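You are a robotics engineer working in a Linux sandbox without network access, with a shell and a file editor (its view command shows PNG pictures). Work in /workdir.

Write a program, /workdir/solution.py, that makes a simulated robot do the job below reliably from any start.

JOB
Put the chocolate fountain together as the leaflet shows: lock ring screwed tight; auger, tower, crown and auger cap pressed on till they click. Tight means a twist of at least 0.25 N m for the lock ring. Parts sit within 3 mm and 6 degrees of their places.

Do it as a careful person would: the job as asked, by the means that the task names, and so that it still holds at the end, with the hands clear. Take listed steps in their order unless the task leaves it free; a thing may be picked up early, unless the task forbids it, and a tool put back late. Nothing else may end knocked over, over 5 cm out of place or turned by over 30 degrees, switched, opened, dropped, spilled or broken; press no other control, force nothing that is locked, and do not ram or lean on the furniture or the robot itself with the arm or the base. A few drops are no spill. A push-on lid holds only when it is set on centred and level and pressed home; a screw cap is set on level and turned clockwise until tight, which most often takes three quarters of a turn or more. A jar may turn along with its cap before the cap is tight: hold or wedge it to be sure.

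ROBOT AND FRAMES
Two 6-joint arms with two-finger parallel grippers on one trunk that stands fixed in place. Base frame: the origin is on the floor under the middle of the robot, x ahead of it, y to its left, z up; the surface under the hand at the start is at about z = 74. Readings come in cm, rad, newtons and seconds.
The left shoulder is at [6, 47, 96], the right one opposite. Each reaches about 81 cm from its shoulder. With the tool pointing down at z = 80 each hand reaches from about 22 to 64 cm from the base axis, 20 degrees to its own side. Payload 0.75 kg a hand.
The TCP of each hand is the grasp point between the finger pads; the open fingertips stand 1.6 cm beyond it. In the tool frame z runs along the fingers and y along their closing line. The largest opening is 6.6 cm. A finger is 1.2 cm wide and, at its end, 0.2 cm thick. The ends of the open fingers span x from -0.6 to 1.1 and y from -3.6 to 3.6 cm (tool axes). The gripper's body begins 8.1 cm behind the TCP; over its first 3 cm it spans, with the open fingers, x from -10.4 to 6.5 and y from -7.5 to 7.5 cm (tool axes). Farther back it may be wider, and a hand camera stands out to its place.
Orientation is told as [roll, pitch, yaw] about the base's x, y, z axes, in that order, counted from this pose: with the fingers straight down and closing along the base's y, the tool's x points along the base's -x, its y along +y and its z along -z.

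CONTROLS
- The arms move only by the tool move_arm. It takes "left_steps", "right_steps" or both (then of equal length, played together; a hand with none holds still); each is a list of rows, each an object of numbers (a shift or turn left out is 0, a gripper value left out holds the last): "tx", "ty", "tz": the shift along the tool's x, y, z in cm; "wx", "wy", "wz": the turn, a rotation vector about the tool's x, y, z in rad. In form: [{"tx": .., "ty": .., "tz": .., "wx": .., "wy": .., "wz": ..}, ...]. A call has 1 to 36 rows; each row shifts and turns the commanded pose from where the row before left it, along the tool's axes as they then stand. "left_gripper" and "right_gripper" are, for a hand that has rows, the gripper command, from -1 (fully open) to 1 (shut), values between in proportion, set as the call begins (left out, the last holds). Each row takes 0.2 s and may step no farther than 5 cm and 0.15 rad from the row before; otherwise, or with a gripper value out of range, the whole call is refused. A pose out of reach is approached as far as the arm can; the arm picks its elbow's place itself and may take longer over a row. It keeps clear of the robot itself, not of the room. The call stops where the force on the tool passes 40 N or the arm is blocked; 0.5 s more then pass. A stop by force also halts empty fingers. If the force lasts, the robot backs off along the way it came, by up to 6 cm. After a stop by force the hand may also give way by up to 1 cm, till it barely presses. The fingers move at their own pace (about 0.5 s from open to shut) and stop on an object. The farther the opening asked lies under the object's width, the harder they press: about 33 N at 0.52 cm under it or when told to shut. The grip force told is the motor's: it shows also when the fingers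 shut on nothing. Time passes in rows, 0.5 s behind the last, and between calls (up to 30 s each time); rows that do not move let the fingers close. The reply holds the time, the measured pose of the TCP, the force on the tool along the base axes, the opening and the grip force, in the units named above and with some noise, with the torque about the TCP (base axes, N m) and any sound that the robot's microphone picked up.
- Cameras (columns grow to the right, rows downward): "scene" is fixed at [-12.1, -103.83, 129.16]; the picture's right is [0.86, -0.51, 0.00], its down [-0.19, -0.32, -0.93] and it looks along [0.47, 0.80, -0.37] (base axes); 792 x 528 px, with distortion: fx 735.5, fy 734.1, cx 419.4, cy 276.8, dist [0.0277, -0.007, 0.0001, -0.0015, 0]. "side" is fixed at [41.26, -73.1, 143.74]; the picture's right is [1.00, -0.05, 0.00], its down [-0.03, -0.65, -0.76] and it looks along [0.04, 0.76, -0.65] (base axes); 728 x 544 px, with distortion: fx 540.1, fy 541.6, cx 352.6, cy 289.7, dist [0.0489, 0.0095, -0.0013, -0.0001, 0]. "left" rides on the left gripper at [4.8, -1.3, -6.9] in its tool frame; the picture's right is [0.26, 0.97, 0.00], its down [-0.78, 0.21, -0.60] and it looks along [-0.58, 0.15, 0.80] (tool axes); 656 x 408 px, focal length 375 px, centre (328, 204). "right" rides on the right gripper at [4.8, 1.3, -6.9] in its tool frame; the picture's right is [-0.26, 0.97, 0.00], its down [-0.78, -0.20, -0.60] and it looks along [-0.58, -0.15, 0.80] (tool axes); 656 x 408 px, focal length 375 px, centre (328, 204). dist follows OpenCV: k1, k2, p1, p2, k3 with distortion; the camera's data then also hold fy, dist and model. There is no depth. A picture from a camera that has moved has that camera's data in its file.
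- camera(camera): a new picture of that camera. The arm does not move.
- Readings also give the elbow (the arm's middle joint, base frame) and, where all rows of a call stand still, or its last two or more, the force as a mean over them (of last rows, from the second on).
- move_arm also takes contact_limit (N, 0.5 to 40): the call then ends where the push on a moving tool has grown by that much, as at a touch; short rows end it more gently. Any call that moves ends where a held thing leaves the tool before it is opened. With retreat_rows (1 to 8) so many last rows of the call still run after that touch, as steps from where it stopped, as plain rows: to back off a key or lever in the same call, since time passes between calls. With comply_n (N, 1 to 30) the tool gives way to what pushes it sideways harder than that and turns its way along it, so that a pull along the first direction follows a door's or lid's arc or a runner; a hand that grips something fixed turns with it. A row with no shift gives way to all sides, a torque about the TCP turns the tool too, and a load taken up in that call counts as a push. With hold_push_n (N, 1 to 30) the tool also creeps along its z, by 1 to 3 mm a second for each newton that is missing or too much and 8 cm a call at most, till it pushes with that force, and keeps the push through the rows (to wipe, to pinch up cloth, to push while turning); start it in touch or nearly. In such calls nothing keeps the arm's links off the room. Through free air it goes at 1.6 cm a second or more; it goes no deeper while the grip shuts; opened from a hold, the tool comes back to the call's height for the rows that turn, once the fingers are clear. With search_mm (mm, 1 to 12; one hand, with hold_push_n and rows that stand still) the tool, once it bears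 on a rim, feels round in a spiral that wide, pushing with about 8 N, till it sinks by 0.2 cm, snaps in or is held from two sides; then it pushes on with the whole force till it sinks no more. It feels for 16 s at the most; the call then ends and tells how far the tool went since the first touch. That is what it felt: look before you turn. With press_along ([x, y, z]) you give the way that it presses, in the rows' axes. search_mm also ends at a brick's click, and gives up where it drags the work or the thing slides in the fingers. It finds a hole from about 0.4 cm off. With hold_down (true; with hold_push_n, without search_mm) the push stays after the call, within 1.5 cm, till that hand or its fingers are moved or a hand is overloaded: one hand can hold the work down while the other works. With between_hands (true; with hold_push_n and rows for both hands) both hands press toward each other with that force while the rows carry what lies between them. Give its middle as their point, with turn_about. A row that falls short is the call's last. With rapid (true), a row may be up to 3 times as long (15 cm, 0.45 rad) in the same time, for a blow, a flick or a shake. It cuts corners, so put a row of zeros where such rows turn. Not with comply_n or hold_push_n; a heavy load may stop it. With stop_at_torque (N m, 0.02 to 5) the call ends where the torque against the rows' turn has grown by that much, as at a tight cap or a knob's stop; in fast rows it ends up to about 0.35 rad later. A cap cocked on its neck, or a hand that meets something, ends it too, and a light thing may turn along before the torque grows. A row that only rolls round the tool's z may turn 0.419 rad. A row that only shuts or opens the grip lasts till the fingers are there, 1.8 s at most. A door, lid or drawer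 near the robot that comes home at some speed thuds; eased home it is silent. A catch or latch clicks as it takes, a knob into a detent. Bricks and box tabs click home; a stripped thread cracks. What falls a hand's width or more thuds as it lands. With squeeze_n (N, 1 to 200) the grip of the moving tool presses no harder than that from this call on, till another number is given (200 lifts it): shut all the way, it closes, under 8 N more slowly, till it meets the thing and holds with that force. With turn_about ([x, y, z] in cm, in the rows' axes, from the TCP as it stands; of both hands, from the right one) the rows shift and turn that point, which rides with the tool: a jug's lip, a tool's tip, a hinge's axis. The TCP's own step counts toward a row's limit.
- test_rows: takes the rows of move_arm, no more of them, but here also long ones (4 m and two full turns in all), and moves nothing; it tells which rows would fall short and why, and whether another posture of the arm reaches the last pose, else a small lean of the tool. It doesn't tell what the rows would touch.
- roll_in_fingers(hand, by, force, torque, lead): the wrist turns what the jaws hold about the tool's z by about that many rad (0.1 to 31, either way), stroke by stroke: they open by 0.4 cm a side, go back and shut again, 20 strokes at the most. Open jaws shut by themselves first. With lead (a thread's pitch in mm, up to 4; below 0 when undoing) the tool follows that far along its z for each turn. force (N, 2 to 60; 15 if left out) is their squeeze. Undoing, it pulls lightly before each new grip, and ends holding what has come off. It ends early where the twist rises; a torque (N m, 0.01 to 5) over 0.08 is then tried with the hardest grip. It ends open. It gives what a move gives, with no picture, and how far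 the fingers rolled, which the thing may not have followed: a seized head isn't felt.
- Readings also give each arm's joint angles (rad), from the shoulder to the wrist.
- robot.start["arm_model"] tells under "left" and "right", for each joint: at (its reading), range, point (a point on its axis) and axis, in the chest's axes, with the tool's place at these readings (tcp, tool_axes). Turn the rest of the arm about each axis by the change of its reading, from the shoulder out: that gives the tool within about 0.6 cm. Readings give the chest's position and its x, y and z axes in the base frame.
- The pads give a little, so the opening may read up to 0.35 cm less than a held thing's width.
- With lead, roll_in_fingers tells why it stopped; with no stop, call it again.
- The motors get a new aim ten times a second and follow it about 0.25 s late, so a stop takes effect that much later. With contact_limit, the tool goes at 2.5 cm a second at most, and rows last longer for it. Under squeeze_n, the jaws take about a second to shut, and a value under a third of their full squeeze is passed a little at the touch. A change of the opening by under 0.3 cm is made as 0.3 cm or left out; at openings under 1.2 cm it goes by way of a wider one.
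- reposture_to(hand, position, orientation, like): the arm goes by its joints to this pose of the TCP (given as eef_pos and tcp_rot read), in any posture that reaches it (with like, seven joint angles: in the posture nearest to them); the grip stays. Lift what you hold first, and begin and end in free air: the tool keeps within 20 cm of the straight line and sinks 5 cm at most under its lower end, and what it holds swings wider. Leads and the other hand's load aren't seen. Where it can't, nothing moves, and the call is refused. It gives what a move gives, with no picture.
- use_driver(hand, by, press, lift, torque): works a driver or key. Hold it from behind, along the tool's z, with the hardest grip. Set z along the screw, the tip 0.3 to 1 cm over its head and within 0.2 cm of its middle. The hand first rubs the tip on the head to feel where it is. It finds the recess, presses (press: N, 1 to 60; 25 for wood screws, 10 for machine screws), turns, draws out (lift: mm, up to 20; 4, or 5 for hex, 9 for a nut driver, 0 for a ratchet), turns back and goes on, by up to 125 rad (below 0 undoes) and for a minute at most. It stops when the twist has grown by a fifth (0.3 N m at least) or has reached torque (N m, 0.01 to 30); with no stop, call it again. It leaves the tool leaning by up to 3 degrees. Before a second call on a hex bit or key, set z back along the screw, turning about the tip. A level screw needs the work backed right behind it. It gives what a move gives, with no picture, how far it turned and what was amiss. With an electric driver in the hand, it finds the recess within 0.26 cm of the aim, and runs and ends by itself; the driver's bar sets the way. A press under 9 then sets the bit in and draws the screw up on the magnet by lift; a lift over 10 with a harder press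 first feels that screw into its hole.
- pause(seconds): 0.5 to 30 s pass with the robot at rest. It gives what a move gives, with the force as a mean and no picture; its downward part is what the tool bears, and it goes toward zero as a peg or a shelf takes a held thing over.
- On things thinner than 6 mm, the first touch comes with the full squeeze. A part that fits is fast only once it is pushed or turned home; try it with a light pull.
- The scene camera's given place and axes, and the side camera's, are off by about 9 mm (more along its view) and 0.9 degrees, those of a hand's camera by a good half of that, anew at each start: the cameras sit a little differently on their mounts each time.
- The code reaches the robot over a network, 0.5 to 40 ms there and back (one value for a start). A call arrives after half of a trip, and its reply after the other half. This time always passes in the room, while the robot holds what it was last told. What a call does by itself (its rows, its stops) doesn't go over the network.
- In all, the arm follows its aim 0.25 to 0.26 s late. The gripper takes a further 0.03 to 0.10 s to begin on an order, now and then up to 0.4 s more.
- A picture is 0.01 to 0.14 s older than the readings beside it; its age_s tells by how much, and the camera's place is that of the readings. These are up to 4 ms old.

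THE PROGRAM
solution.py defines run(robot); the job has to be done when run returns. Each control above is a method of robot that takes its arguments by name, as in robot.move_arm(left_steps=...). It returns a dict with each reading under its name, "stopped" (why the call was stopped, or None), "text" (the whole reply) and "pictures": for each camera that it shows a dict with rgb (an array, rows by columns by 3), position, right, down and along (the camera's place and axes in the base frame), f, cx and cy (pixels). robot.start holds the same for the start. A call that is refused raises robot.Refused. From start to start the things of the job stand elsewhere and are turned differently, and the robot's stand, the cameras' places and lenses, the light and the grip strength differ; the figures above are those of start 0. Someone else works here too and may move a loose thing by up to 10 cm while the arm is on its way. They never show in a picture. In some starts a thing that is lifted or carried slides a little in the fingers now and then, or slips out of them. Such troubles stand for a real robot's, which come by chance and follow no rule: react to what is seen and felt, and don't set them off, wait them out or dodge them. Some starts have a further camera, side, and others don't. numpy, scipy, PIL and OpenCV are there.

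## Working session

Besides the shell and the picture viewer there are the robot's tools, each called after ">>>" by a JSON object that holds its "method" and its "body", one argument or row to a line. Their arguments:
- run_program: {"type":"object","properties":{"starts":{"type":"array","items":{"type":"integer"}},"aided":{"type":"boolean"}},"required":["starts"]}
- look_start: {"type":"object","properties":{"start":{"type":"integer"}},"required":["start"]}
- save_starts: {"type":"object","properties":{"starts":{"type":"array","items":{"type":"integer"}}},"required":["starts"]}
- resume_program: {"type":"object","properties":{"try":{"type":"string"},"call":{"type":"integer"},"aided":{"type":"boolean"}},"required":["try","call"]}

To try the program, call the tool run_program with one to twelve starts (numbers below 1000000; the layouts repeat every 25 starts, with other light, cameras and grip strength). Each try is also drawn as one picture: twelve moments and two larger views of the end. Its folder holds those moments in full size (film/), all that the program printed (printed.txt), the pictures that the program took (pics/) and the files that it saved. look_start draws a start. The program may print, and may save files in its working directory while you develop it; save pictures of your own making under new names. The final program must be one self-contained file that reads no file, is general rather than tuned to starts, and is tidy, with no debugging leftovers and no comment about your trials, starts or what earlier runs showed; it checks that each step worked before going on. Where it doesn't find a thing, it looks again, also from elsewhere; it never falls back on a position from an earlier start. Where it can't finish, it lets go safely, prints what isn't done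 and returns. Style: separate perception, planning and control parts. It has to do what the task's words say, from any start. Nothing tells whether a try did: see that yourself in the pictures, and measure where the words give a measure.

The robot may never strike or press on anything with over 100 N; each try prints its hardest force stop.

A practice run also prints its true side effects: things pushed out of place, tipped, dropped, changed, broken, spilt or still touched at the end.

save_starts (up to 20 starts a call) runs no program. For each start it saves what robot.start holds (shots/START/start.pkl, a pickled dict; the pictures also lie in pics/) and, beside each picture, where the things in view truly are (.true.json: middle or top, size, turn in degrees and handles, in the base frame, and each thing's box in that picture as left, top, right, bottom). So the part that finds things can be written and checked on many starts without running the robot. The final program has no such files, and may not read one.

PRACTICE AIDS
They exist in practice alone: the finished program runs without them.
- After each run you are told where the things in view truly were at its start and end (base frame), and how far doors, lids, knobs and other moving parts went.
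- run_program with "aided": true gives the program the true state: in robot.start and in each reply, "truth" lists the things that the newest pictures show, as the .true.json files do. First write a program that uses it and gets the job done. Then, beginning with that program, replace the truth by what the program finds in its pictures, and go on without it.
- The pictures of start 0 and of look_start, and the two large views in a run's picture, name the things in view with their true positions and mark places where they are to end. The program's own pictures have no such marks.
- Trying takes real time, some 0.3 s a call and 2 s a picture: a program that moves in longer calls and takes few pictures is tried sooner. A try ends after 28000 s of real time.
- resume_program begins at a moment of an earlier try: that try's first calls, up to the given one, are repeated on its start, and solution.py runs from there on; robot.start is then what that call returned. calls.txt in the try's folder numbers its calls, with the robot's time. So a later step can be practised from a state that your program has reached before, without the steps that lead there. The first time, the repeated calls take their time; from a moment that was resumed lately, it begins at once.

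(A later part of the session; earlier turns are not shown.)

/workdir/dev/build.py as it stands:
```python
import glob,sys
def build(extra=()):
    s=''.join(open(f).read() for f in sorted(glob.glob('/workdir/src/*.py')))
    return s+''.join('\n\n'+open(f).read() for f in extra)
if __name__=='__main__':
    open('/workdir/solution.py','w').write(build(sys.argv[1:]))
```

```bash
cd /workdir; sed -n 1,330p src/5_job.py
```

```text
# ======================================================================================
# The job
# ======================================================================================

class Scout:
    """Takes the arms about the room and looks with their cameras."""

    def __init__(self, rig, planner):
        self.rig, self.planner = rig, planner
        self.scene, self.model, self.arms = rig.scene, rig.model, rig.arms

    def feel(self):
        """Notices a part that has left the fingers."""
        for hand, arm in self.arms.items():
            name = self.model.held(hand)
            if name and not arm.holds(next(step.grip for step in STEPS if step.name == name)):
                self.scene.lose(name)
                raise Setback(f"the {name} has slipped out of the fingers")

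    def look(self, hand, names=None):
        self.feel()
        return self.scene.study(self.rig.view(hand), names)

    def room(self, hand, **options):
        return Room(self.scene, hand, [self.arms[OTHER[hand]].q], **options)

    def visit(self, hand, goal):
        """Takes an arm to a posture, if there is a clear way."""
        arm = self.arms[hand]
        if abs(goal - arm.q).max() <= 2 * DEG:
            return True
        path = self.planner.route(hand, arm.q, goal, arm.width, self.room(hand))
        for q in path or []:
            arrived = arm.swing(q)
            self.feel()
            if not arrived and self.rig.reply["stopped"]:
                raise Setback(f"the {hand} arm was stopped on its way")
            if not arrived:
                return False
        return path is not None

    def travel(self, hand, goal):
        """Takes an arm to a posture, and the other out of its way if need be."""
        if self.visit(hand, goal):
            return
        if not self.model.held(OTHER[hand]):
            self.visit(OTHER[hand], self.planner.overhead(OTHER[hand], HOME[OTHER[hand]]))
        if not self.visit(hand, goal):
            raise Setback(f"the {hand} arm has no clear way")

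    def go_home(self, hand):
        self.travel(hand, self.planner.overhead(hand, HOME[hand]))

    def back_off(self, hand):
        """Draws an empty hand out from among the things."""
        arm = self.arms[hand]
        for goal in (backed(arm.pose, STANDOFF), shifted(arm.pose, Z * LIFT), backed(arm.pose, STANDOFF / 2)):
            if self.model.line(hand, arm.q, None, goal, 1.2):
                return arm.slide(None, goal, free=False)

    def survey(self):
        """Looks the table over, and calibrates the cameras and the arms on what they see."""
        views = []
        for hand in HANDS:
            self.arms[hand].swing(self.planner.overhead(hand, HOME[hand]))
        for hand in HANDS:
            for spot in OVERVIEWS[hand] + [HOME[hand]]:
                self.arms[hand].swing(self.planner.overhead(hand, spot))
                views.append(self.rig.view(hand))
            self.model.mounts[hand] = measure_mount(hand, [(view.image, view.widths[hand]) for view in views[-7::2]])
        self.scene.take_stock(views)
        self.model.moved_to(self.rig.joints)

    def vantages(self, target, distance, elevations):
        """Takes the empty hands in turn to places, well apart, from which they see a point."""
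        hands, taken = [hand for hand in HANDS if not self.model.held(hand)], []
        options = [(cost, hand, q, bearing) for hand in hands for cost, q, bearing
                   in self.planner.viewpoints(hand, target, distance, elevations, Room(self.scene, hand))]
        for _, hand, q, bearing in sorted(options, key=lambda option: option[0]):
            if all(np.cos(bearing - other) < 0.6 for other in taken) and self.approach(hand, q):
                taken.append(bearing)
                yield hand

    def approach(self, hand, q):
        """Takes an empty hand to a posture to look from, with the other one out of the way."""
        if not self.model.held(OTHER[hand]):
            self.go_home(OTHER[hand])
        self.arms[hand].grip(OPENING)
        return self.room(hand).clearance(q, OPENING) > 2 and self.visit(hand, q)

    def round_about(self, name, distance, elevations, count):
        """Takes the empty hands to some places from which they see where a part is held to be."""
        middle = apply(self.model.pose(name), SHAPES[name].middle)
        return itertools.islice(self.vantages(middle, distance, elevations), count)

    def outlooks(self, name):
        """Takes the empty hands round a part's last place, then all over the table."""
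        hands = HANDS
        if name in self.model.parents:
            yield from self.round_about(name, 36, (62, 74, 86), 2)
            yield from self.round_about(name, 28, (35, 50), 2)
            hands = HANDS if self.model.pose(name)[1, 3] > 0 else HANDS[::-1]
        for hand in hands:
            for spot in OVERVIEWS[hand] + [HOME[hand]]:
                if not self.model.held(hand) and self.approach(hand, self.planner.overhead(hand, spot)):
                    yield hand

    def search(self, view, name):
        """Looks for a part in a picture, in every place and pose that it may have got into."""
        scene = self.scene
        if name == "base":
            return scene.search_base(view) if "basin" in scene.fixed else scene.search([view], name)
        return (name == "auger" and scene.search([view], name) or scene.search([view], name, toppled=True)
                or scene.search_fountain(view, name, self.planner.ledges(name)))

    def find(self, name):
        """Looks for a part from place to place. Tells whether it was found."""
        for hand in self.outlooks(name):
            view = self.rig.view(hand)
            self.scene.study(view, self.model.parents.keys() - {name})
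            self.scene.carve(view)
            if self.search(view, name) and self.confirm(name):
                return True
        return False

    def confirm(self, name):
        """Looks at a sighted part from close by. It stays in doubt unless it shows there as well."""
        sign, seen = "basin" if name == "base" and "basin" in self.scene.fixed else name, False
        try:
            seen = any(self.look(eye).get(sign) for eye in self.round_about(sign, 28, (45, 60), 2))
        finally:
            if not seen:
                self.scene.doubtful.add(name)
        if seen:
            self.scene.terrain.clear_around(apply(self.model.pose(sign), SHAPES[sign].inside))
        return seen

    def look_past(self, name):
        """Looks across a part from low down, which shows how low the things beside it are."""
        for hand in self.round_about(name, 28, (28, 40), 4):
            view = self.rig.view(hand)
            self.scene.study(view)
            self.scene.carve(view)

    def watch(self, hand, target, names, postures, unlike):
        """Takes a hand to where it best sees some parts, off a bearing and clear of the other arm's postures."""
        def sight(q):
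            return np.sqrt(self.scene.outlook(hand, q, self.rig.widths, names)).sum()

        self.arms[hand].grip(OPENING)
        options = sorted(((cost + 2 * np.cos(bearing - unlike) ** 2, q) for cost, q, bearing
                          in self.planner.viewpoints(hand, target, 22, (14, 26, 38), Room(self.scene, hand, postures))),
                         key=lambda option: option[0])[:40]
        options.sort(key=lambda option: option[0] - 3 * sight(option[1]))
        if not any(self.visit(hand, q) for _, q in options[:6]):
            self.go_home(hand)


class Job:
    """Works through the leaflet."""

    HOVER, STRIDE = 0.35, 2.0

    def __init__(self, robot):
        self.rig = Rig(robot)
        self.scene, self.model, self.arms = self.rig.scene, self.rig.model, self.rig.arms
        self.planner = Planner(self.scene)
        self.scout = Scout(self.rig, self.planner)
        self.grasp, self.upset, self.tight, self.clicks = None, None, False, 0

    @property
    def arm(self):
        """The arm that works on the present part."""
        return self.arms[self.grasp.hand]

    # ---------------------------------------------------------------- where a part is

    def level(self, name, host, height):
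        """The pose that a part has at a height on another part's axis."""
        return upright_on(self.model.pose(host) @ frame(Z * height), self.model.pose(name))

    def height(self, name, host):
        return (inverse(self.model.pose(host)) @ self.model.pose(name))[2, 3]

    def centred(self, name, host="base"):
        """The pose that a part has on another part's axis, at its present height."""
        return self.level(name, host, self.height(name, host))

    def is_past(self, step, host, height):
        """Whether the part is on the fountain's axis and through a gate."""
        x, y, z = (inverse(self.model.pose(host)) @ self.model.pose(step.name))[:3, 3]
        return np.hypot(x, y) < 0.6 and z < height - 0.35

    def is_seated(self, step):
        pose, seat = self.model.pose(step.name), self.level(step.name, step.host, step.seat)
        miss = apply(pose, SHAPES[step.name].middle) - apply(seat, SHAPES[step.name].middle)
        return norm(miss[:2]) < 0.3 and abs(miss[2]) < 0.27 and pose[:3, 2] @ seat[:3, 2] > np.cos(5 * DEG)

    def is_fast(self, step):
        return {"rest": True, "screw": self.tight, "click": self.rig.clicks > self.clicks}[step.finish]

    def check(self, step):
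        """Looks at the part and the fountain with both cameras. Tells whether the part was seen."""
        name, fountain = step.name, ["base", *self.scene.fixed]
        for _ in range(2):
            verdicts = [self.scout.look(eye, [name] + fountain) for eye in (self.grasp.hand, OTHER[self.grasp.hand])]
            missed = [names[0] for names in ([name], fountain)
                      if {verdict.get(other) for verdict in verdicts for other in names} - {None} == {False}]
            if not missed:
                return any(verdict.get(name) for verdict in verdicts)
            for other in missed:
                self.model.loosen(other, 3 * self.scene.disturbance(other))
        self.scene.doubtful.update(other for other in missed if self.model.parents[other] not in HANDS)
        raise Setback(f"the {missed[-1]} is not where it should be")

    def inspect(self, step):
        """Looks afresh at a part on the fountain, from two sides."""
        self.model.loosen(step.name, spread_of(0.3, 0.04))
        for eye in self.scout.round_about(step.name, 22, (14, 26, 38), 2):
            self.scout.look(eye, [step.name, "base", *self.scene.fixed])

    def watch(self, step, host, height, aside=0.0):
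        """Has the free hand watch a spot on the fountain's axis, square to the other camera or aside from that."""
        name, model, hand = step.name, self.model, self.grasp.hand
        descent = model.line(hand, self.arm.q, model.local(name), self.level(name, step.host, step.seat), 4) or []
        target = apply(model.pose(host), Z * (height + 1))
        heading = np.arctan2(*(target - model.camera(hand)[:3, 3])[1::-1])
        self.scout.watch(OTHER[hand], target, [name, host], [self.arm.q] + descent, heading + aside)

    # ---------------------------------------------------------------- taking and letting go

    def reach_for(self, step, grasps, short=0.0):
        """Brings the open fingers to the part by the best of some grasps, or short of it by a height."""
        name, scout, doubts = step.name, self.scout, set(self.scene.doubtful)
        if not grasps:
            self.scene.doubtful.add(name)
            raise Setback(f"the {name} is out of reach")
        self.grasp = grasp = grasps[0]
        axis = self.model.pose(name)[:3, 2]
        scout.go_home(OTHER[grasp.hand])
        self.arm.grip(OPENING if short else grasp.hold.opening)
        scout.travel(grasp.hand, grasp.approach)
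        for gap in (2.5, 0, None):
            if not scout.look(grasp.hand).get(name) and gap is not None:
                self.scene.doubtful.add(name)
            if self.scene.doubtful - doubts:
                raise Setback(f"the {min(self.scene.doubtful - doubts)} is not where it was")
            if self.model.pose(name)[:3, 2] @ axis < 0.9:
                raise Setback(f"the {name} lies another way than it seemed to")
            goal = shifted(spun(self.model.pose(name), grasp.spin), short * Z)
            if gap == 0:
                self.arm.grip(grasp.hold.opening)
            if gap is not None:
                self.arm.slide(grasp.rider, shifted(goal, -gap * (goal @ inverse(grasp.rider))[:3, 2]))
        self.arm.settle(grasp.rider, goal, 0.12, 0.1 + short / 3, 1.2 * DEG, 4)

    def ways_to_take(self, step):
        """The grasps for a part. Where it is hemmed in or far off, any that can shift it will do."""
        grasps = self.planner.grasps(step)
        if not grasps:
            self.scout.look_past(step.name)
            grasps = self.planner.grasps(step) or self.planner.shifts(step)
        if not grasps:
            self.scene.terrain.clear_around(apply(self.model.pose(step.name), SHAPES[step.name].inside), 10, 4)
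            grasps = self.planner.grasps(step) or self.planner.shifts(step)
        return grasps

    def take(self, step, grasps):
        """Closes a hand on the part by the best of some grasps."""
        name, model = step.name, self.model
        self.reach_for(step, grasps)
        closed = self.arm.grip(step.shut)
        if not closed or not self.arm.holds(step.grip) or self.arm.width > self.grasp.hold.width + 0.6:
            self.scene.doubtful.add(name)
            raise Setback(f"the fingers have missed the {name}")
        pose = upright_on(model.pose(name), self.arm.pose @ self.grasp.rider)
        model.place(name, self.grasp.hand, pose,
                    Scene.about_grip(inverse(self.arm.pose) @ pose, spread_of((0.15, 0.1, 0.15), (0.03, 0.05, 0.03))))

    def lift(self, name):
        """Lifts the part, and makes sure that it has come along."""
        arm, hand, start = self.arm, self.grasp.hand, self.arm.pose
        arm.slide(None, shifted(start, Z * LIFT))
        for _ in range(3):
            if self.scout.look(hand, [name]).get(name) is not False:
                return
            self.model.loosen(name, 3 * self.scene.disturbance(name))
        arm.slide(None, start, free=False)
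        self.let_go(name, None)
        self.scene.lose(name)
        raise Setback(f"the {name} is not seen between the fingers")

    def let_go(self, name, parent):
        pose = self.model.pose(name)
        self.arm.grip(self.grasp.hold.opening)
        self.model.place(name, parent, pose, spread_of((0.06, 0.06, 0.2), 0.015))
        self.scout.back_off(self.grasp.hand)

    def put_down(self, name):
        """Takes the part off the fountain, if it is over it, and sets it on a free spot of the table."""
        model, arm, hand = self.model, self.arm, self.grasp.hand
        offset = model.pose(name)[:3, 3] - model.pose("base")[:3, 3]
        rise = self.planner.top(name) + 2 - offset[2]
        if norm(offset[:2]) < 3 and rise > 1:
            arm.slide(model.local(name), shifted(model.pose(name), Z * rise), free=False)
        self.scout.go_home(OTHER[hand])
        for rest, above in itertools.islice(self.planner.free_places(hand, self.scout.room(hand)), 8):
            if self.scout.visit(hand, above):
                self.scout.look(hand, [name])
                goal = shifted(upright_on(rest, model.pose(name)), -0.2 * Z)
                arm.slide(model.local(name), goal, pace=0.6, free=False)
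                return self.let_go(name, None)
        raise Setback(f"there is no place to put the {name} down")

    # ---------------------------------------------------------------- putting a part on

    def bring(self, step):
        """Lifts the part and holds it over the fountain's axis."""
        name, model, arm, hand = step.name, self.model, self.arm, self.grasp.hand
        self.clicks = self.rig.clicks
        self.lift(name)
        arrivals = self.planner.arrivals(step, hand, model.local(name), self.grasp.hold.opening, Room(self.scene, hand))
        cost, arrival = min(arrivals, key=lambda item: item[0], default=(np.inf, None))
        if cost == np.inf:
            raise Setback(f"the {name} sits awkwardly in the fingers")
        self.scout.travel(hand, arrival)
        self.check(step)
        self.watch(step, *step.gates[0], aside=np.pi / 2)
```

```bash
cd /workdir; sed -n '331,$p' src/5_job.py; cat dev/rec.py; cat dev/sum.sh
```

```text
        self.check(step)
        arm.slide(model.local(name), self.level(name, "base", self.planner.top(name) + 1))
        self.check(step)

    def lower(self, step, host, height):
        """Takes the part along the axis to a height, in strides, and backs up where it catches."""
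        name, model, arm = step.name, self.model, self.arm
        for _ in range(4):
            arm.settle(model.local(name), self.centred(name, host), 0.15, 0.5, 1 * DEG, 3)
            while True:
                goal = max(height, self.height(name, host) - self.STRIDE)
                arm.slide(model.local(name), self.level(name, host, goal), pace=0.8)
                self.scout.look(self.grasp.hand, [name, host])
                if self.height(name, host) > goal + 0.7:
                    break
                if self.height(name, host) < height + 0.3 or goal == height:
                    return
            arm.slide(model.local(name), self.level(name, host, self.height(name, host) + 0.7), pace=0.8)
            self.check(step)
        raise Setback(f"the {name} catches on its way down")

    def thread(self, step, host, height):
        """Takes the part through a tight spot."""
        name, model, arm = step.name, self.model, self.arm
        for asides in ([0], [], [1.5, 0], [0.8], [-0.8], [1.5, 0], [0.8], [-0.8]):
            for aside in asides:
                self.watch(step, host, height, aside)
                self.check(step)
            self.lower(step, host, height + self.HOVER)
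            self.check(step)
            arm.settle(model.local(name), self.level(name, host, height + self.HOVER), 0.08, 0.25, tries=4)
            arm.slide(model.local(name), self.level(name, host, height - 0.8), pace=0.3, free=False)
            self.check(step)
            if not self.is_past(step, host, height):
                arm.sweep(model.local(name), self.level(name, host, height - 0.7))
                self.check(step)
            if self.is_past(step, host, height):
                return
            arm.slide(model.local(name), self.level(name, host, height + self.HOVER), pace=0.8, free=False)
        raise Setback(f"the {name} does not go on")

    def set_down(self, step):
        """Lowers a part onto its seat, and eases it home where it sticks."""
        name, model, arm = step.name, self.model, self.arm
        for attempt in range(4):
            if attempt:
                arm.sweep(model.local(name), self.level(name, step.host, step.seat - 0.3 * attempt))
            arm.slide(model.local(name), self.level(name, step.host, step.seat - 0.2), pace=0.5, free=False)
            self.check(step)
            if self.height(name, step.host) < step.seat + 0.2:
                return

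    def press(self, step, point):
        """Bears on a point of the tool, harder and harder, till the part clicks."""
        pushes = self.arm.press(point)
        while not self.is_fast(step) and next(pushes, False):
            self.scout.feel()
        self.arm.relax()

    def press_in_grip(self, step):
        name, model = step.name, self.model
        if not self.is_fast(step):
            self.arm.slide(model.local(name), self.level(name, step.host, step.seat), pace=0.3, free=False)
        self.press(step, apply(model.local(name), Z * self.grasp.hold.height))
        self.check(step)

    def press_from_above(self, step):
        """Pushes a part home with the fingertips, where it might slip through a grip."""
        self.reach_for(step, self.planner.prods(step), short=0.5)
        grasp = self.grasp
        goal = shifted(spun(self.model.pose(step.name), grasp.spin), -0.25 * Z)
        self.arm.slide(grasp.rider, goal, pace=0.3, free=False)
        self.press(step, np.array([0.8, 0, FINGERTIP]))
        self.scout.back_off(grasp.hand)
        self.arm.grip(OPENING)

    def stroke(self, step, home, room):
        """Turns the lock ring as far as the arm goes, leading a base that has crept back home. Tells of a stop."""
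        name, model, arm = step.name, self.model, self.arm
        rider, shift = model.local(name), np.clip(home - model.pose("base")[:3, 3], -0.6, 0.6)
        path = self.planner.arc(arm.hand, arm.q, rider, self.centred(name), -1, room, shift)
        arm.push(4, rider[:3, 3], rows=2)
        stopped = (arm.twist > 0.45
                   or not arm.follow(path, free=False, force=4, point=rider[:3, 3], stop_at_torque=0.2)
                   or arm.twist > 0.45)
        arm.relax()
        model.loosen("base", spread_of((0.15, 0.15, 0), 0))
        self.check(step)
        return stopped

    def regrip(self, name, room, stopped, share):
        """Opens the fingers, turns them back by a share of the arm's range, and closes them on the ring again."""
        model, arm, grasp = self.model, self.arm, self.grasp
        posture, rider, goal = arm.q, model.local(name), self.centred(name)
        arm.grip(grasp.hold.width + 1.3)
        if stopped:  # a stop leaves the aim unknown, and a swing sets it anew
            arm.swing(posture)
        back = self.planner.arc(arm.hand, arm.q, grasp.rider, goal, 1, room)
        arm.follow(back[:int(share * len(back)) + 2])
        arm.settle(grasp.rider, goal, 0.12, 0.12, 1 * DEG, 4)
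        arm.grip(0)
        rider = inverse(arm.pose) @ upright_on(goal, arm.pose @ rider)
        rider[1, 3] = 0  # the fingers centre themselves on the ring
        model.place(name, arm.hand, arm.pose @ rider, spread_of(0.05, 0.01))

    def screw(self, step):
        """Turns the lock ring down stroke by stroke until it is tight."""
        name, model, arm, hand = step.name, self.model, self.arm, self.grasp.hand
        turning = [q for way in (1, -1) for q in self.planner.arc(
            hand, arm.q, self.grasp.rider, self.centred(name), way, Room(self.scene, hand))[::-3]]
        self.scout.watch(OTHER[hand], self.centred(name)[:3, 3], [name, "base"], [arm.q] + turning, 0.0)
        self.check(step)
        room, home, twists = self.scout.room(hand), model.pose("base")[:3, 3], []
        for _ in range(40):
            stopped = self.stroke(step, home, room)
            seated = stopped and self.height(name, "base") < step.seat + 0.15
            self.regrip(name, room, stopped, 0.5 if seated else 1)
            if seated:
                twists.append(arm.wrench(model.local(name), self.centred(name)))
                self.tight = twists[-1] > AMPLE_TWIST or sum(twist > LEAST_TWIST for twist in twists) >= 2
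            if self.tight:
                return

    # ---------------------------------------------------------------- the steps

    def put_on(self, step):
        """Takes the part through its gates, and on into its seat if the same grip will do."""
        name, was_on = step.name, self.is_past(step, *step.gates[-1])
        self.take(step, self.ways_to_take(step))
        if not self.is_past(step, *step.gates[0]):
            self.bring(step)
        for _ in range(2):
            for gate in step.gates:
                if not self.is_past(step, *gate):
                    self.thread(step, *gate)
            if step.finish == "rest":
                self.set_down(step)
            elif step.finish == "click" and not step.prod:
                self.press_in_grip(step)
            elif step.finish == "screw" and was_on:
                self.screw(step)
            if self.is_past(step, *step.gates[-1]):
                return self.let_go(name, "base")
        raise Setback(f"the {name} does not stay on")

    def locate(self, name):
        """Makes sure that the places of a part and of the base are known, and looks for whatever else is in doubt."""
        for other in ["base", name, *self.scene.doubtful]:
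            if other not in self.model.parents or other in self.scene.doubtful:
                if not self.scout.find(other) and other in (name, "base"):
                    raise Setback(f"the {other} is nowhere to be seen")

    def make_ready(self, step):
        """Finds a part, and moves it aside while that can be done if the fountain is going to cut it off."""
        self.locate(step.name)
        if self.planner.is_cut_off(step):
            self.take(step, self.planner.shifts(step))
            self.lift(step.name)
            self.put_down(step.name)

    def mount(self, step):
        """Takes a step on from where its part is now, and checks the outcome."""
        name, scene = step.name, self.scene
        self.locate(name)
        if not self.is_past(step, *step.gates[-1]) and (step.prod or step.finish == "screw"):
            self.put_on(step)
            self.check(step)
        if not (self.is_seated(step) and self.is_fast(step)):
            if step.prod and self.is_past(step, *step.gates[-1]):
                self.press_from_above(step)
            else:
                self.put_on(step)
            if not self.check(step):
                scene.doubtful.add(name)
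                raise Setback(f"the {name} is not to be seen on the fountain")
            if not self.is_seated(step):
                self.inspect(step)
        if not (self.is_seated(step) and self.is_fast(step)):
            raise Setback(f"the {name} is not home")
        scene.fix(name, self.level(name, step.host, step.seat))

    def free_hands(self, step):
        """Gets the hands free after a setback in a step."""
        name, scout = step.name, self.scout
        if self.model.parents.get(name) in HANDS and not self.arm.holds(step.grip):
            self.scene.lose(name)
        if self.model.parents.get(name) in HANDS:
            self.arm.relax()
            if self.is_past(step, *step.gates[-1]):
                return self.let_go(name, "base")
            return self.put_down(name)
        for hand, arm in self.arms.items():
            if arm.width < OPENING - 0.2 or scout.room(hand).clearance(arm.q, arm.width) < 1.5:
                arm.grip(max(arm.width, self.grasp.hold.opening if self.grasp else OPENING))
                scout.back_off(hand)

    def withdraw(self, step):
        for hand in HANDS:
            self.scout.go_home(hand)

    def accomplish(self, action, step, attempts):
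        """Tries an action for a step, freeing the hands after each setback. Tells whether it has worked."""
        self.clicks = self.rig.clicks
        for _ in range(attempts):
            try:
                if self.upset:
                    self.free_hands(self.upset)
                self.upset = None
                action(step)
                return True
            except (Setback, self.rig.robot.Refused) as setback:
                print(f"{step.name}: {setback}")
                self.planner.failures += [self.grasp] * bool(self.grasp)
                self.upset = self.upset or step
        return False

    def run(self):
        self.scout.survey()
        for step in STEPS:
            self.accomplish(self.make_ready, step, 2)
        for step in STEPS:
            if not self.accomplish(self.mount, step, 14):
                break
        self.accomplish(self.withdraw, step, 4)
        undone = [step.name for step in STEPS if step.name not in self.scene.fixed]
        print("Not put on: " + ", ".join(undone) if undone else "The fountain is put together.")


def run(robot):
    Job(robot).run()
import pickle,time,traceback,os
np.set_printoptions(linewidth=220,suppress=True,precision=2,floatmode='fixed')
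LOG=[]; OUT=open('log.txt','w') if 'OFFLINE' not in globals() else sys.stdout; NOW={}
def log(*a,**k): print(*a,file=OUT,**k); OUT.flush()
def fmt(v,n=2): return '('+' '.join('%.*f'%(n,x) for x in v)+')'
class Recorder:
    def __init__(s,robot): s.robot=robot; s.start=robot.start; s.Refused=robot.Refused; s.n=0; s.pics=0; LOG.append(('start',{},s.strip(robot.start)))
    def strip(s,r): return {k:({c:{a:b for a,b in p.items() if a!='rgb'} for c,p in v.items()} if k=='pictures' else v) for k,v in r.items()}
    def __getattr__(s,name):
        f=getattr(s.robot,name)
        def g(**kw):
            try: r=f(**kw)
            except s.Refused as e: LOG.append((name,kw,str(e))); log('REFUSED',name,e); raise
            s.n+=1; LOG.append((name,kw,s.strip(r)))
            if name=='camera':
                log(f'  #{s.n} P{s.pics}',kw['camera'][0],end=' '); s.pics+=1
                if 'truth' in r: NOW['truth']=r['truth']
            else:
                NOW['t']=r['t']
                h=kw.get('hand') or ('left' if 'left_steps' in kw else 'right')
                extra=[l for l in r['text'].split('\n') if l.strip() and not l.startswith(('stops so far','t:','left_','right_','chest','left joints','right joints'))]
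                log(f"  #{s.n} t={r['t']} {name[:4]} {h[0]}{len(kw.get(h+'_steps',[]))}",fmt(r[h+'_eef_pos']),'F'+fmt(r[h+'_contact_force'],0),'T%.2f'%r[h+'_wrist_torque'][2],'w',r[h+'_width'],r[h+'_finger_force'],*extra)
            return r
        return g
TN={'fountain base':'base','fountain basin':'basin','fountain tower':'tower','fountain crown':'crown','auger block':'block'}
def true_rel(name):
    T={TN.get(t['name'],t['name']):t for t in NOW.get('truth',[])}
    if name in T and 'base' in T:
        c=np.array(T[name]['centre'])-T['base']['centre']+[0,0,5-SHAPES[name].height/2]
        return f" TRUE{fmt(c,1)} tilt {T[name]['tilt']} yaw {T[name]['yaw']} baseyaw {T['base']['yaw']}"
    return ''
def rel(job,name):
    m=job.model; p,b=m.pose(name),m.pose('base')
    return f"{name} mid{fmt(apply(p,SHAPES[name].middle)-b[:3,3]-SHAPES[name].middle)} foot{fmt((p[:3,3]-b[:3,3])[:2])} lean{fmt(np.degrees(p[:2,2]),1)}"+true_rel(name)
def wrap(cls,name,before=None,after=None):
    f=getattr(cls,name)
    def g(s,*a,**k):
        if before: before(s,*a,**k)
        r=f(s,*a,**k)
        if after: after(s,r,*a,**k)
        return r
    setattr(cls,name,g)
_fit_part=fit_part; FITS=[]
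def fit_part(*a):
    f=_fit_part(*a); FITS.append(f); return f
def _told(s,r,v,n,*a):
    f=max(filter(None,FITS),key=lambda f:f.quality,default=None)
    if f: log(f'{n}:{f.quality:.2f}/{f.count}',end=' ')
wrap(Scene,'track',before=lambda *a:FITS.clear(),after=_told)
wrap(Scene,'adopt',before=lambda s,v,n,p,f: log(f'{n} spotted:{f.quality:.2f}/{f.count}',end=' '))
wrap(Scene,'search_fountain',after=lambda s,r,v,n,*a: r and log(f'{n} on fountain',end=' '))
wrap(Scene,'study',after=lambda s,r,*a,**k: log('NOT '+str([n for n in r if not r[n]]) if not all(r.values()) else ''))
wrap(Model,'absorb',after=lambda s,r,*a,**k: r and log('(disturbed)',end=' '))
for _c,_n in [(Job,n) for n in ('take','bring','thread','press','press_from_above','screw','let_go','mount','set_down','free_hands','put_down','withdraw')]+[(Scout,n) for n in ('watch','survey','find')]+[(Arm,'sweep')]:
    wrap(_c,_n,before=lambda s,*a,_n=_n,**k: log('==',_n,*[x.name if isinstance(x,Step) else x for x in a if isinstance(x,(Step,str,float))]))
wrap(Job,'check',after=lambda s,r,step: log('    >',rel(s,step.name)))
wrap(Job,'reach_for',after=lambda s,w,*a,**k: log('    took',(w:=s.grasp).hand,'tilt %.0f cost %.1f'%(np.degrees(w.tilt),w.cost)))
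wrap(Arm,'wrench',after=lambda s,r,*a: log('    WRENCH',r))
wrap(Scene,'fix',before=lambda s,n,p: log('** FIXED',n,fmt(difference(s.model.pose(n),p)*[1,1,1,57,57,57]),true_rel(n),'t',NOW.get('t')))
_print=print
def print(*a,**k):
    _print(*a,**k)
    if 'file' not in k: log('** SAID',*a)
wrap(Arm,'learn',before=lambda s,miss,heading: log('      miss',fmt(np.degrees(miss)),fmt(heading,0)) if NOW.get('v') else None)
def _settled(s,r,rider,goal,*a,**k):
    e=s.model.miss(s.hand,s.q,rider,upright_on(goal,s.pose@rider))[0]; log('    settled',r,fmt(e[:3]),fmt(np.degrees(e[3:5]),1),'q',fmt(np.degrees(s.q),0))
wrap(Arm,'settle',after=_settled)
MOVES=[]
def _spy(name):
    f=getattr(Arm,name)
    def g(s,path,*a,**k):
        q0,b,w=s.q,s.trim,0; r=f(s,path,*a,**k); p=path if name=='follow' else [path]
        if len(p): MOVES.append(dict(kind=name,h=s.hand,q0=q0,path=np.array(p),bias=b,band=w,q=s.q,free=k.get('free',True),done=r,load=s.model.held(s.hand)))
        return r
    setattr(Arm,name,g)
_spy('follow'); _spy('swing')
def recorded(main):
    def run(robot):
        t=time.process_time()
        try: main(Recorder(robot))
        except Exception: log(''.join(l+'\n' for l in traceback.format_exc().split('\n') if l.strip(' ~^') and ', in g' not in l and 'r=f(' not in l)); print(traceback.format_exc()[-100:])
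        log('cpu',time.process_time()-t)
        if 'OFFLINE' not in globals(): pickle.dump(LOG,open('log.pkl','wb')); pickle.dump(list(SNAPS.values()),open('models.pkl','wb'))
    return run
def snapshot(job,tag):
    m=job.model
    st=dict(model={k:getattr(m,k) for k in ('mounts','state','covariance','parents','anchors','joints')},heights=np.float16(job.scene.terrain.heights),
        scene={k:v for k,v in vars(job.scene).items() if isinstance(v,(set,list))},
        arms={h:{k:v for k,v in vars(a).items() if isinstance(v,(np.ndarray,float,int,bool,type(None)))} for h,a in job.arms.items()},
        reply={k:v for k,v in job.rig.reply.items() if k not in('pictures','truth')},start={k:v for k,v in LOG[0][2].items() if k not in('pictures','truth')},
        job={k:v for k,v in vars(job).items() if isinstance(v,(set,list,float,int))})
    f='state_%s.pkl'%tag.replace(' ','_')
    if 'OFFLINE' not in globals() and not os.path.exists(f): pickle.dump(st,open(f,'wb'))
wrap(Job,'accomplish',before=lambda s,action,step,*a: snapshot(s,step.name if a[0]>4 else 'ready' if a[0]<3 else 'end'))
wrap(Planner,'is_cut_off',after=lambda s,r,step: r and log('** CUT OFF',step.name))
def revive(st,robot):
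    robot.start=st['start']; job=_init(robot)
    job.rig.note(st['reply']); vars(job.model).update(st['model']); job.scene.terrain.heights=st['heights'].astype(float); vars(job.scene).update(st['scene']); vars(job).update(st['job'])
    for h,a in job.arms.items(): vars(a).update(st['arms'][h])
    return job
_init=Job
def restore(blob,first):
    import base64,zlib
    st=pickle.loads(zlib.decompress(base64.b64decode(blob)))
    def make(robot): LOG[0]=('start',{},st['start']); return revive(st,robot)
    Scout.survey=lambda s: None
    f=Job.accomplish; names=[s.name for s in STEPS]
    Job.accomplish=lambda s,action,step,*a: f(s,action,step,*a) if first=='ready' or a[0]>2 and names.index(step.name)>=names.index(first) else True
    globals()['Job']=make
run=recorded(run)
SNAPS={}
def _snap(s,view,names=None):
    m=s.model; p=sum(n=='camera' for n,k,r in LOG)-1
    SNAPS.setdefault(p,dict(p=p,hand=view.hand,names=names,joints=view.joints,widths=view.widths,doubtful=set(s.doubtful),fixed=list(s.fixed),model=dict(mounts=dict(m.mounts),state=m.state.copy(),covariance=np.float32(m.covariance),parents=dict(m.parents),anchors=dict(m.anchors),joints=dict(m.joints))))
wrap(Scene,'study',before=_snap)
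#!/bin/bash
# sum.sh RUN...: the outline of runs
for r in "$@"; do echo "--- $r"; grep -E "^\*\*|WRENCH|took|== (sweep|find|put_down)|stopped|thud|crack|Error|snap|== press " /workdir/runs/$r/log.txt | grep -v "stopped.*torque" | sed 's/^ *//; s/\*\* //' | awk '
/^took/{t=t" "substr($2,1,1)$4"/"$6; next} /sweep/{t=t"S"; next} /^== press/{next} /WRENCH/{t=t" W"substr($2,1,4); next}
/heard: snap/{for(i=1;i<=NF;i++) if($i~/^F\(/) t=t" snap("$(i+2); next}
/^FIXED/{printf "%s%s:%s | ", $2, ($3=="cap"?"cap":""), t; t=""; next} {printf "\n   %s ", substr($0,1,120)}'; echo; done
```

```bash
cd /workdir; cp -r src src_v7; cd dev; python build.py rec.py; python -c "import ast;ast.parse(open('/workdir/solution.py').read())"
```

```text
(no output)
```

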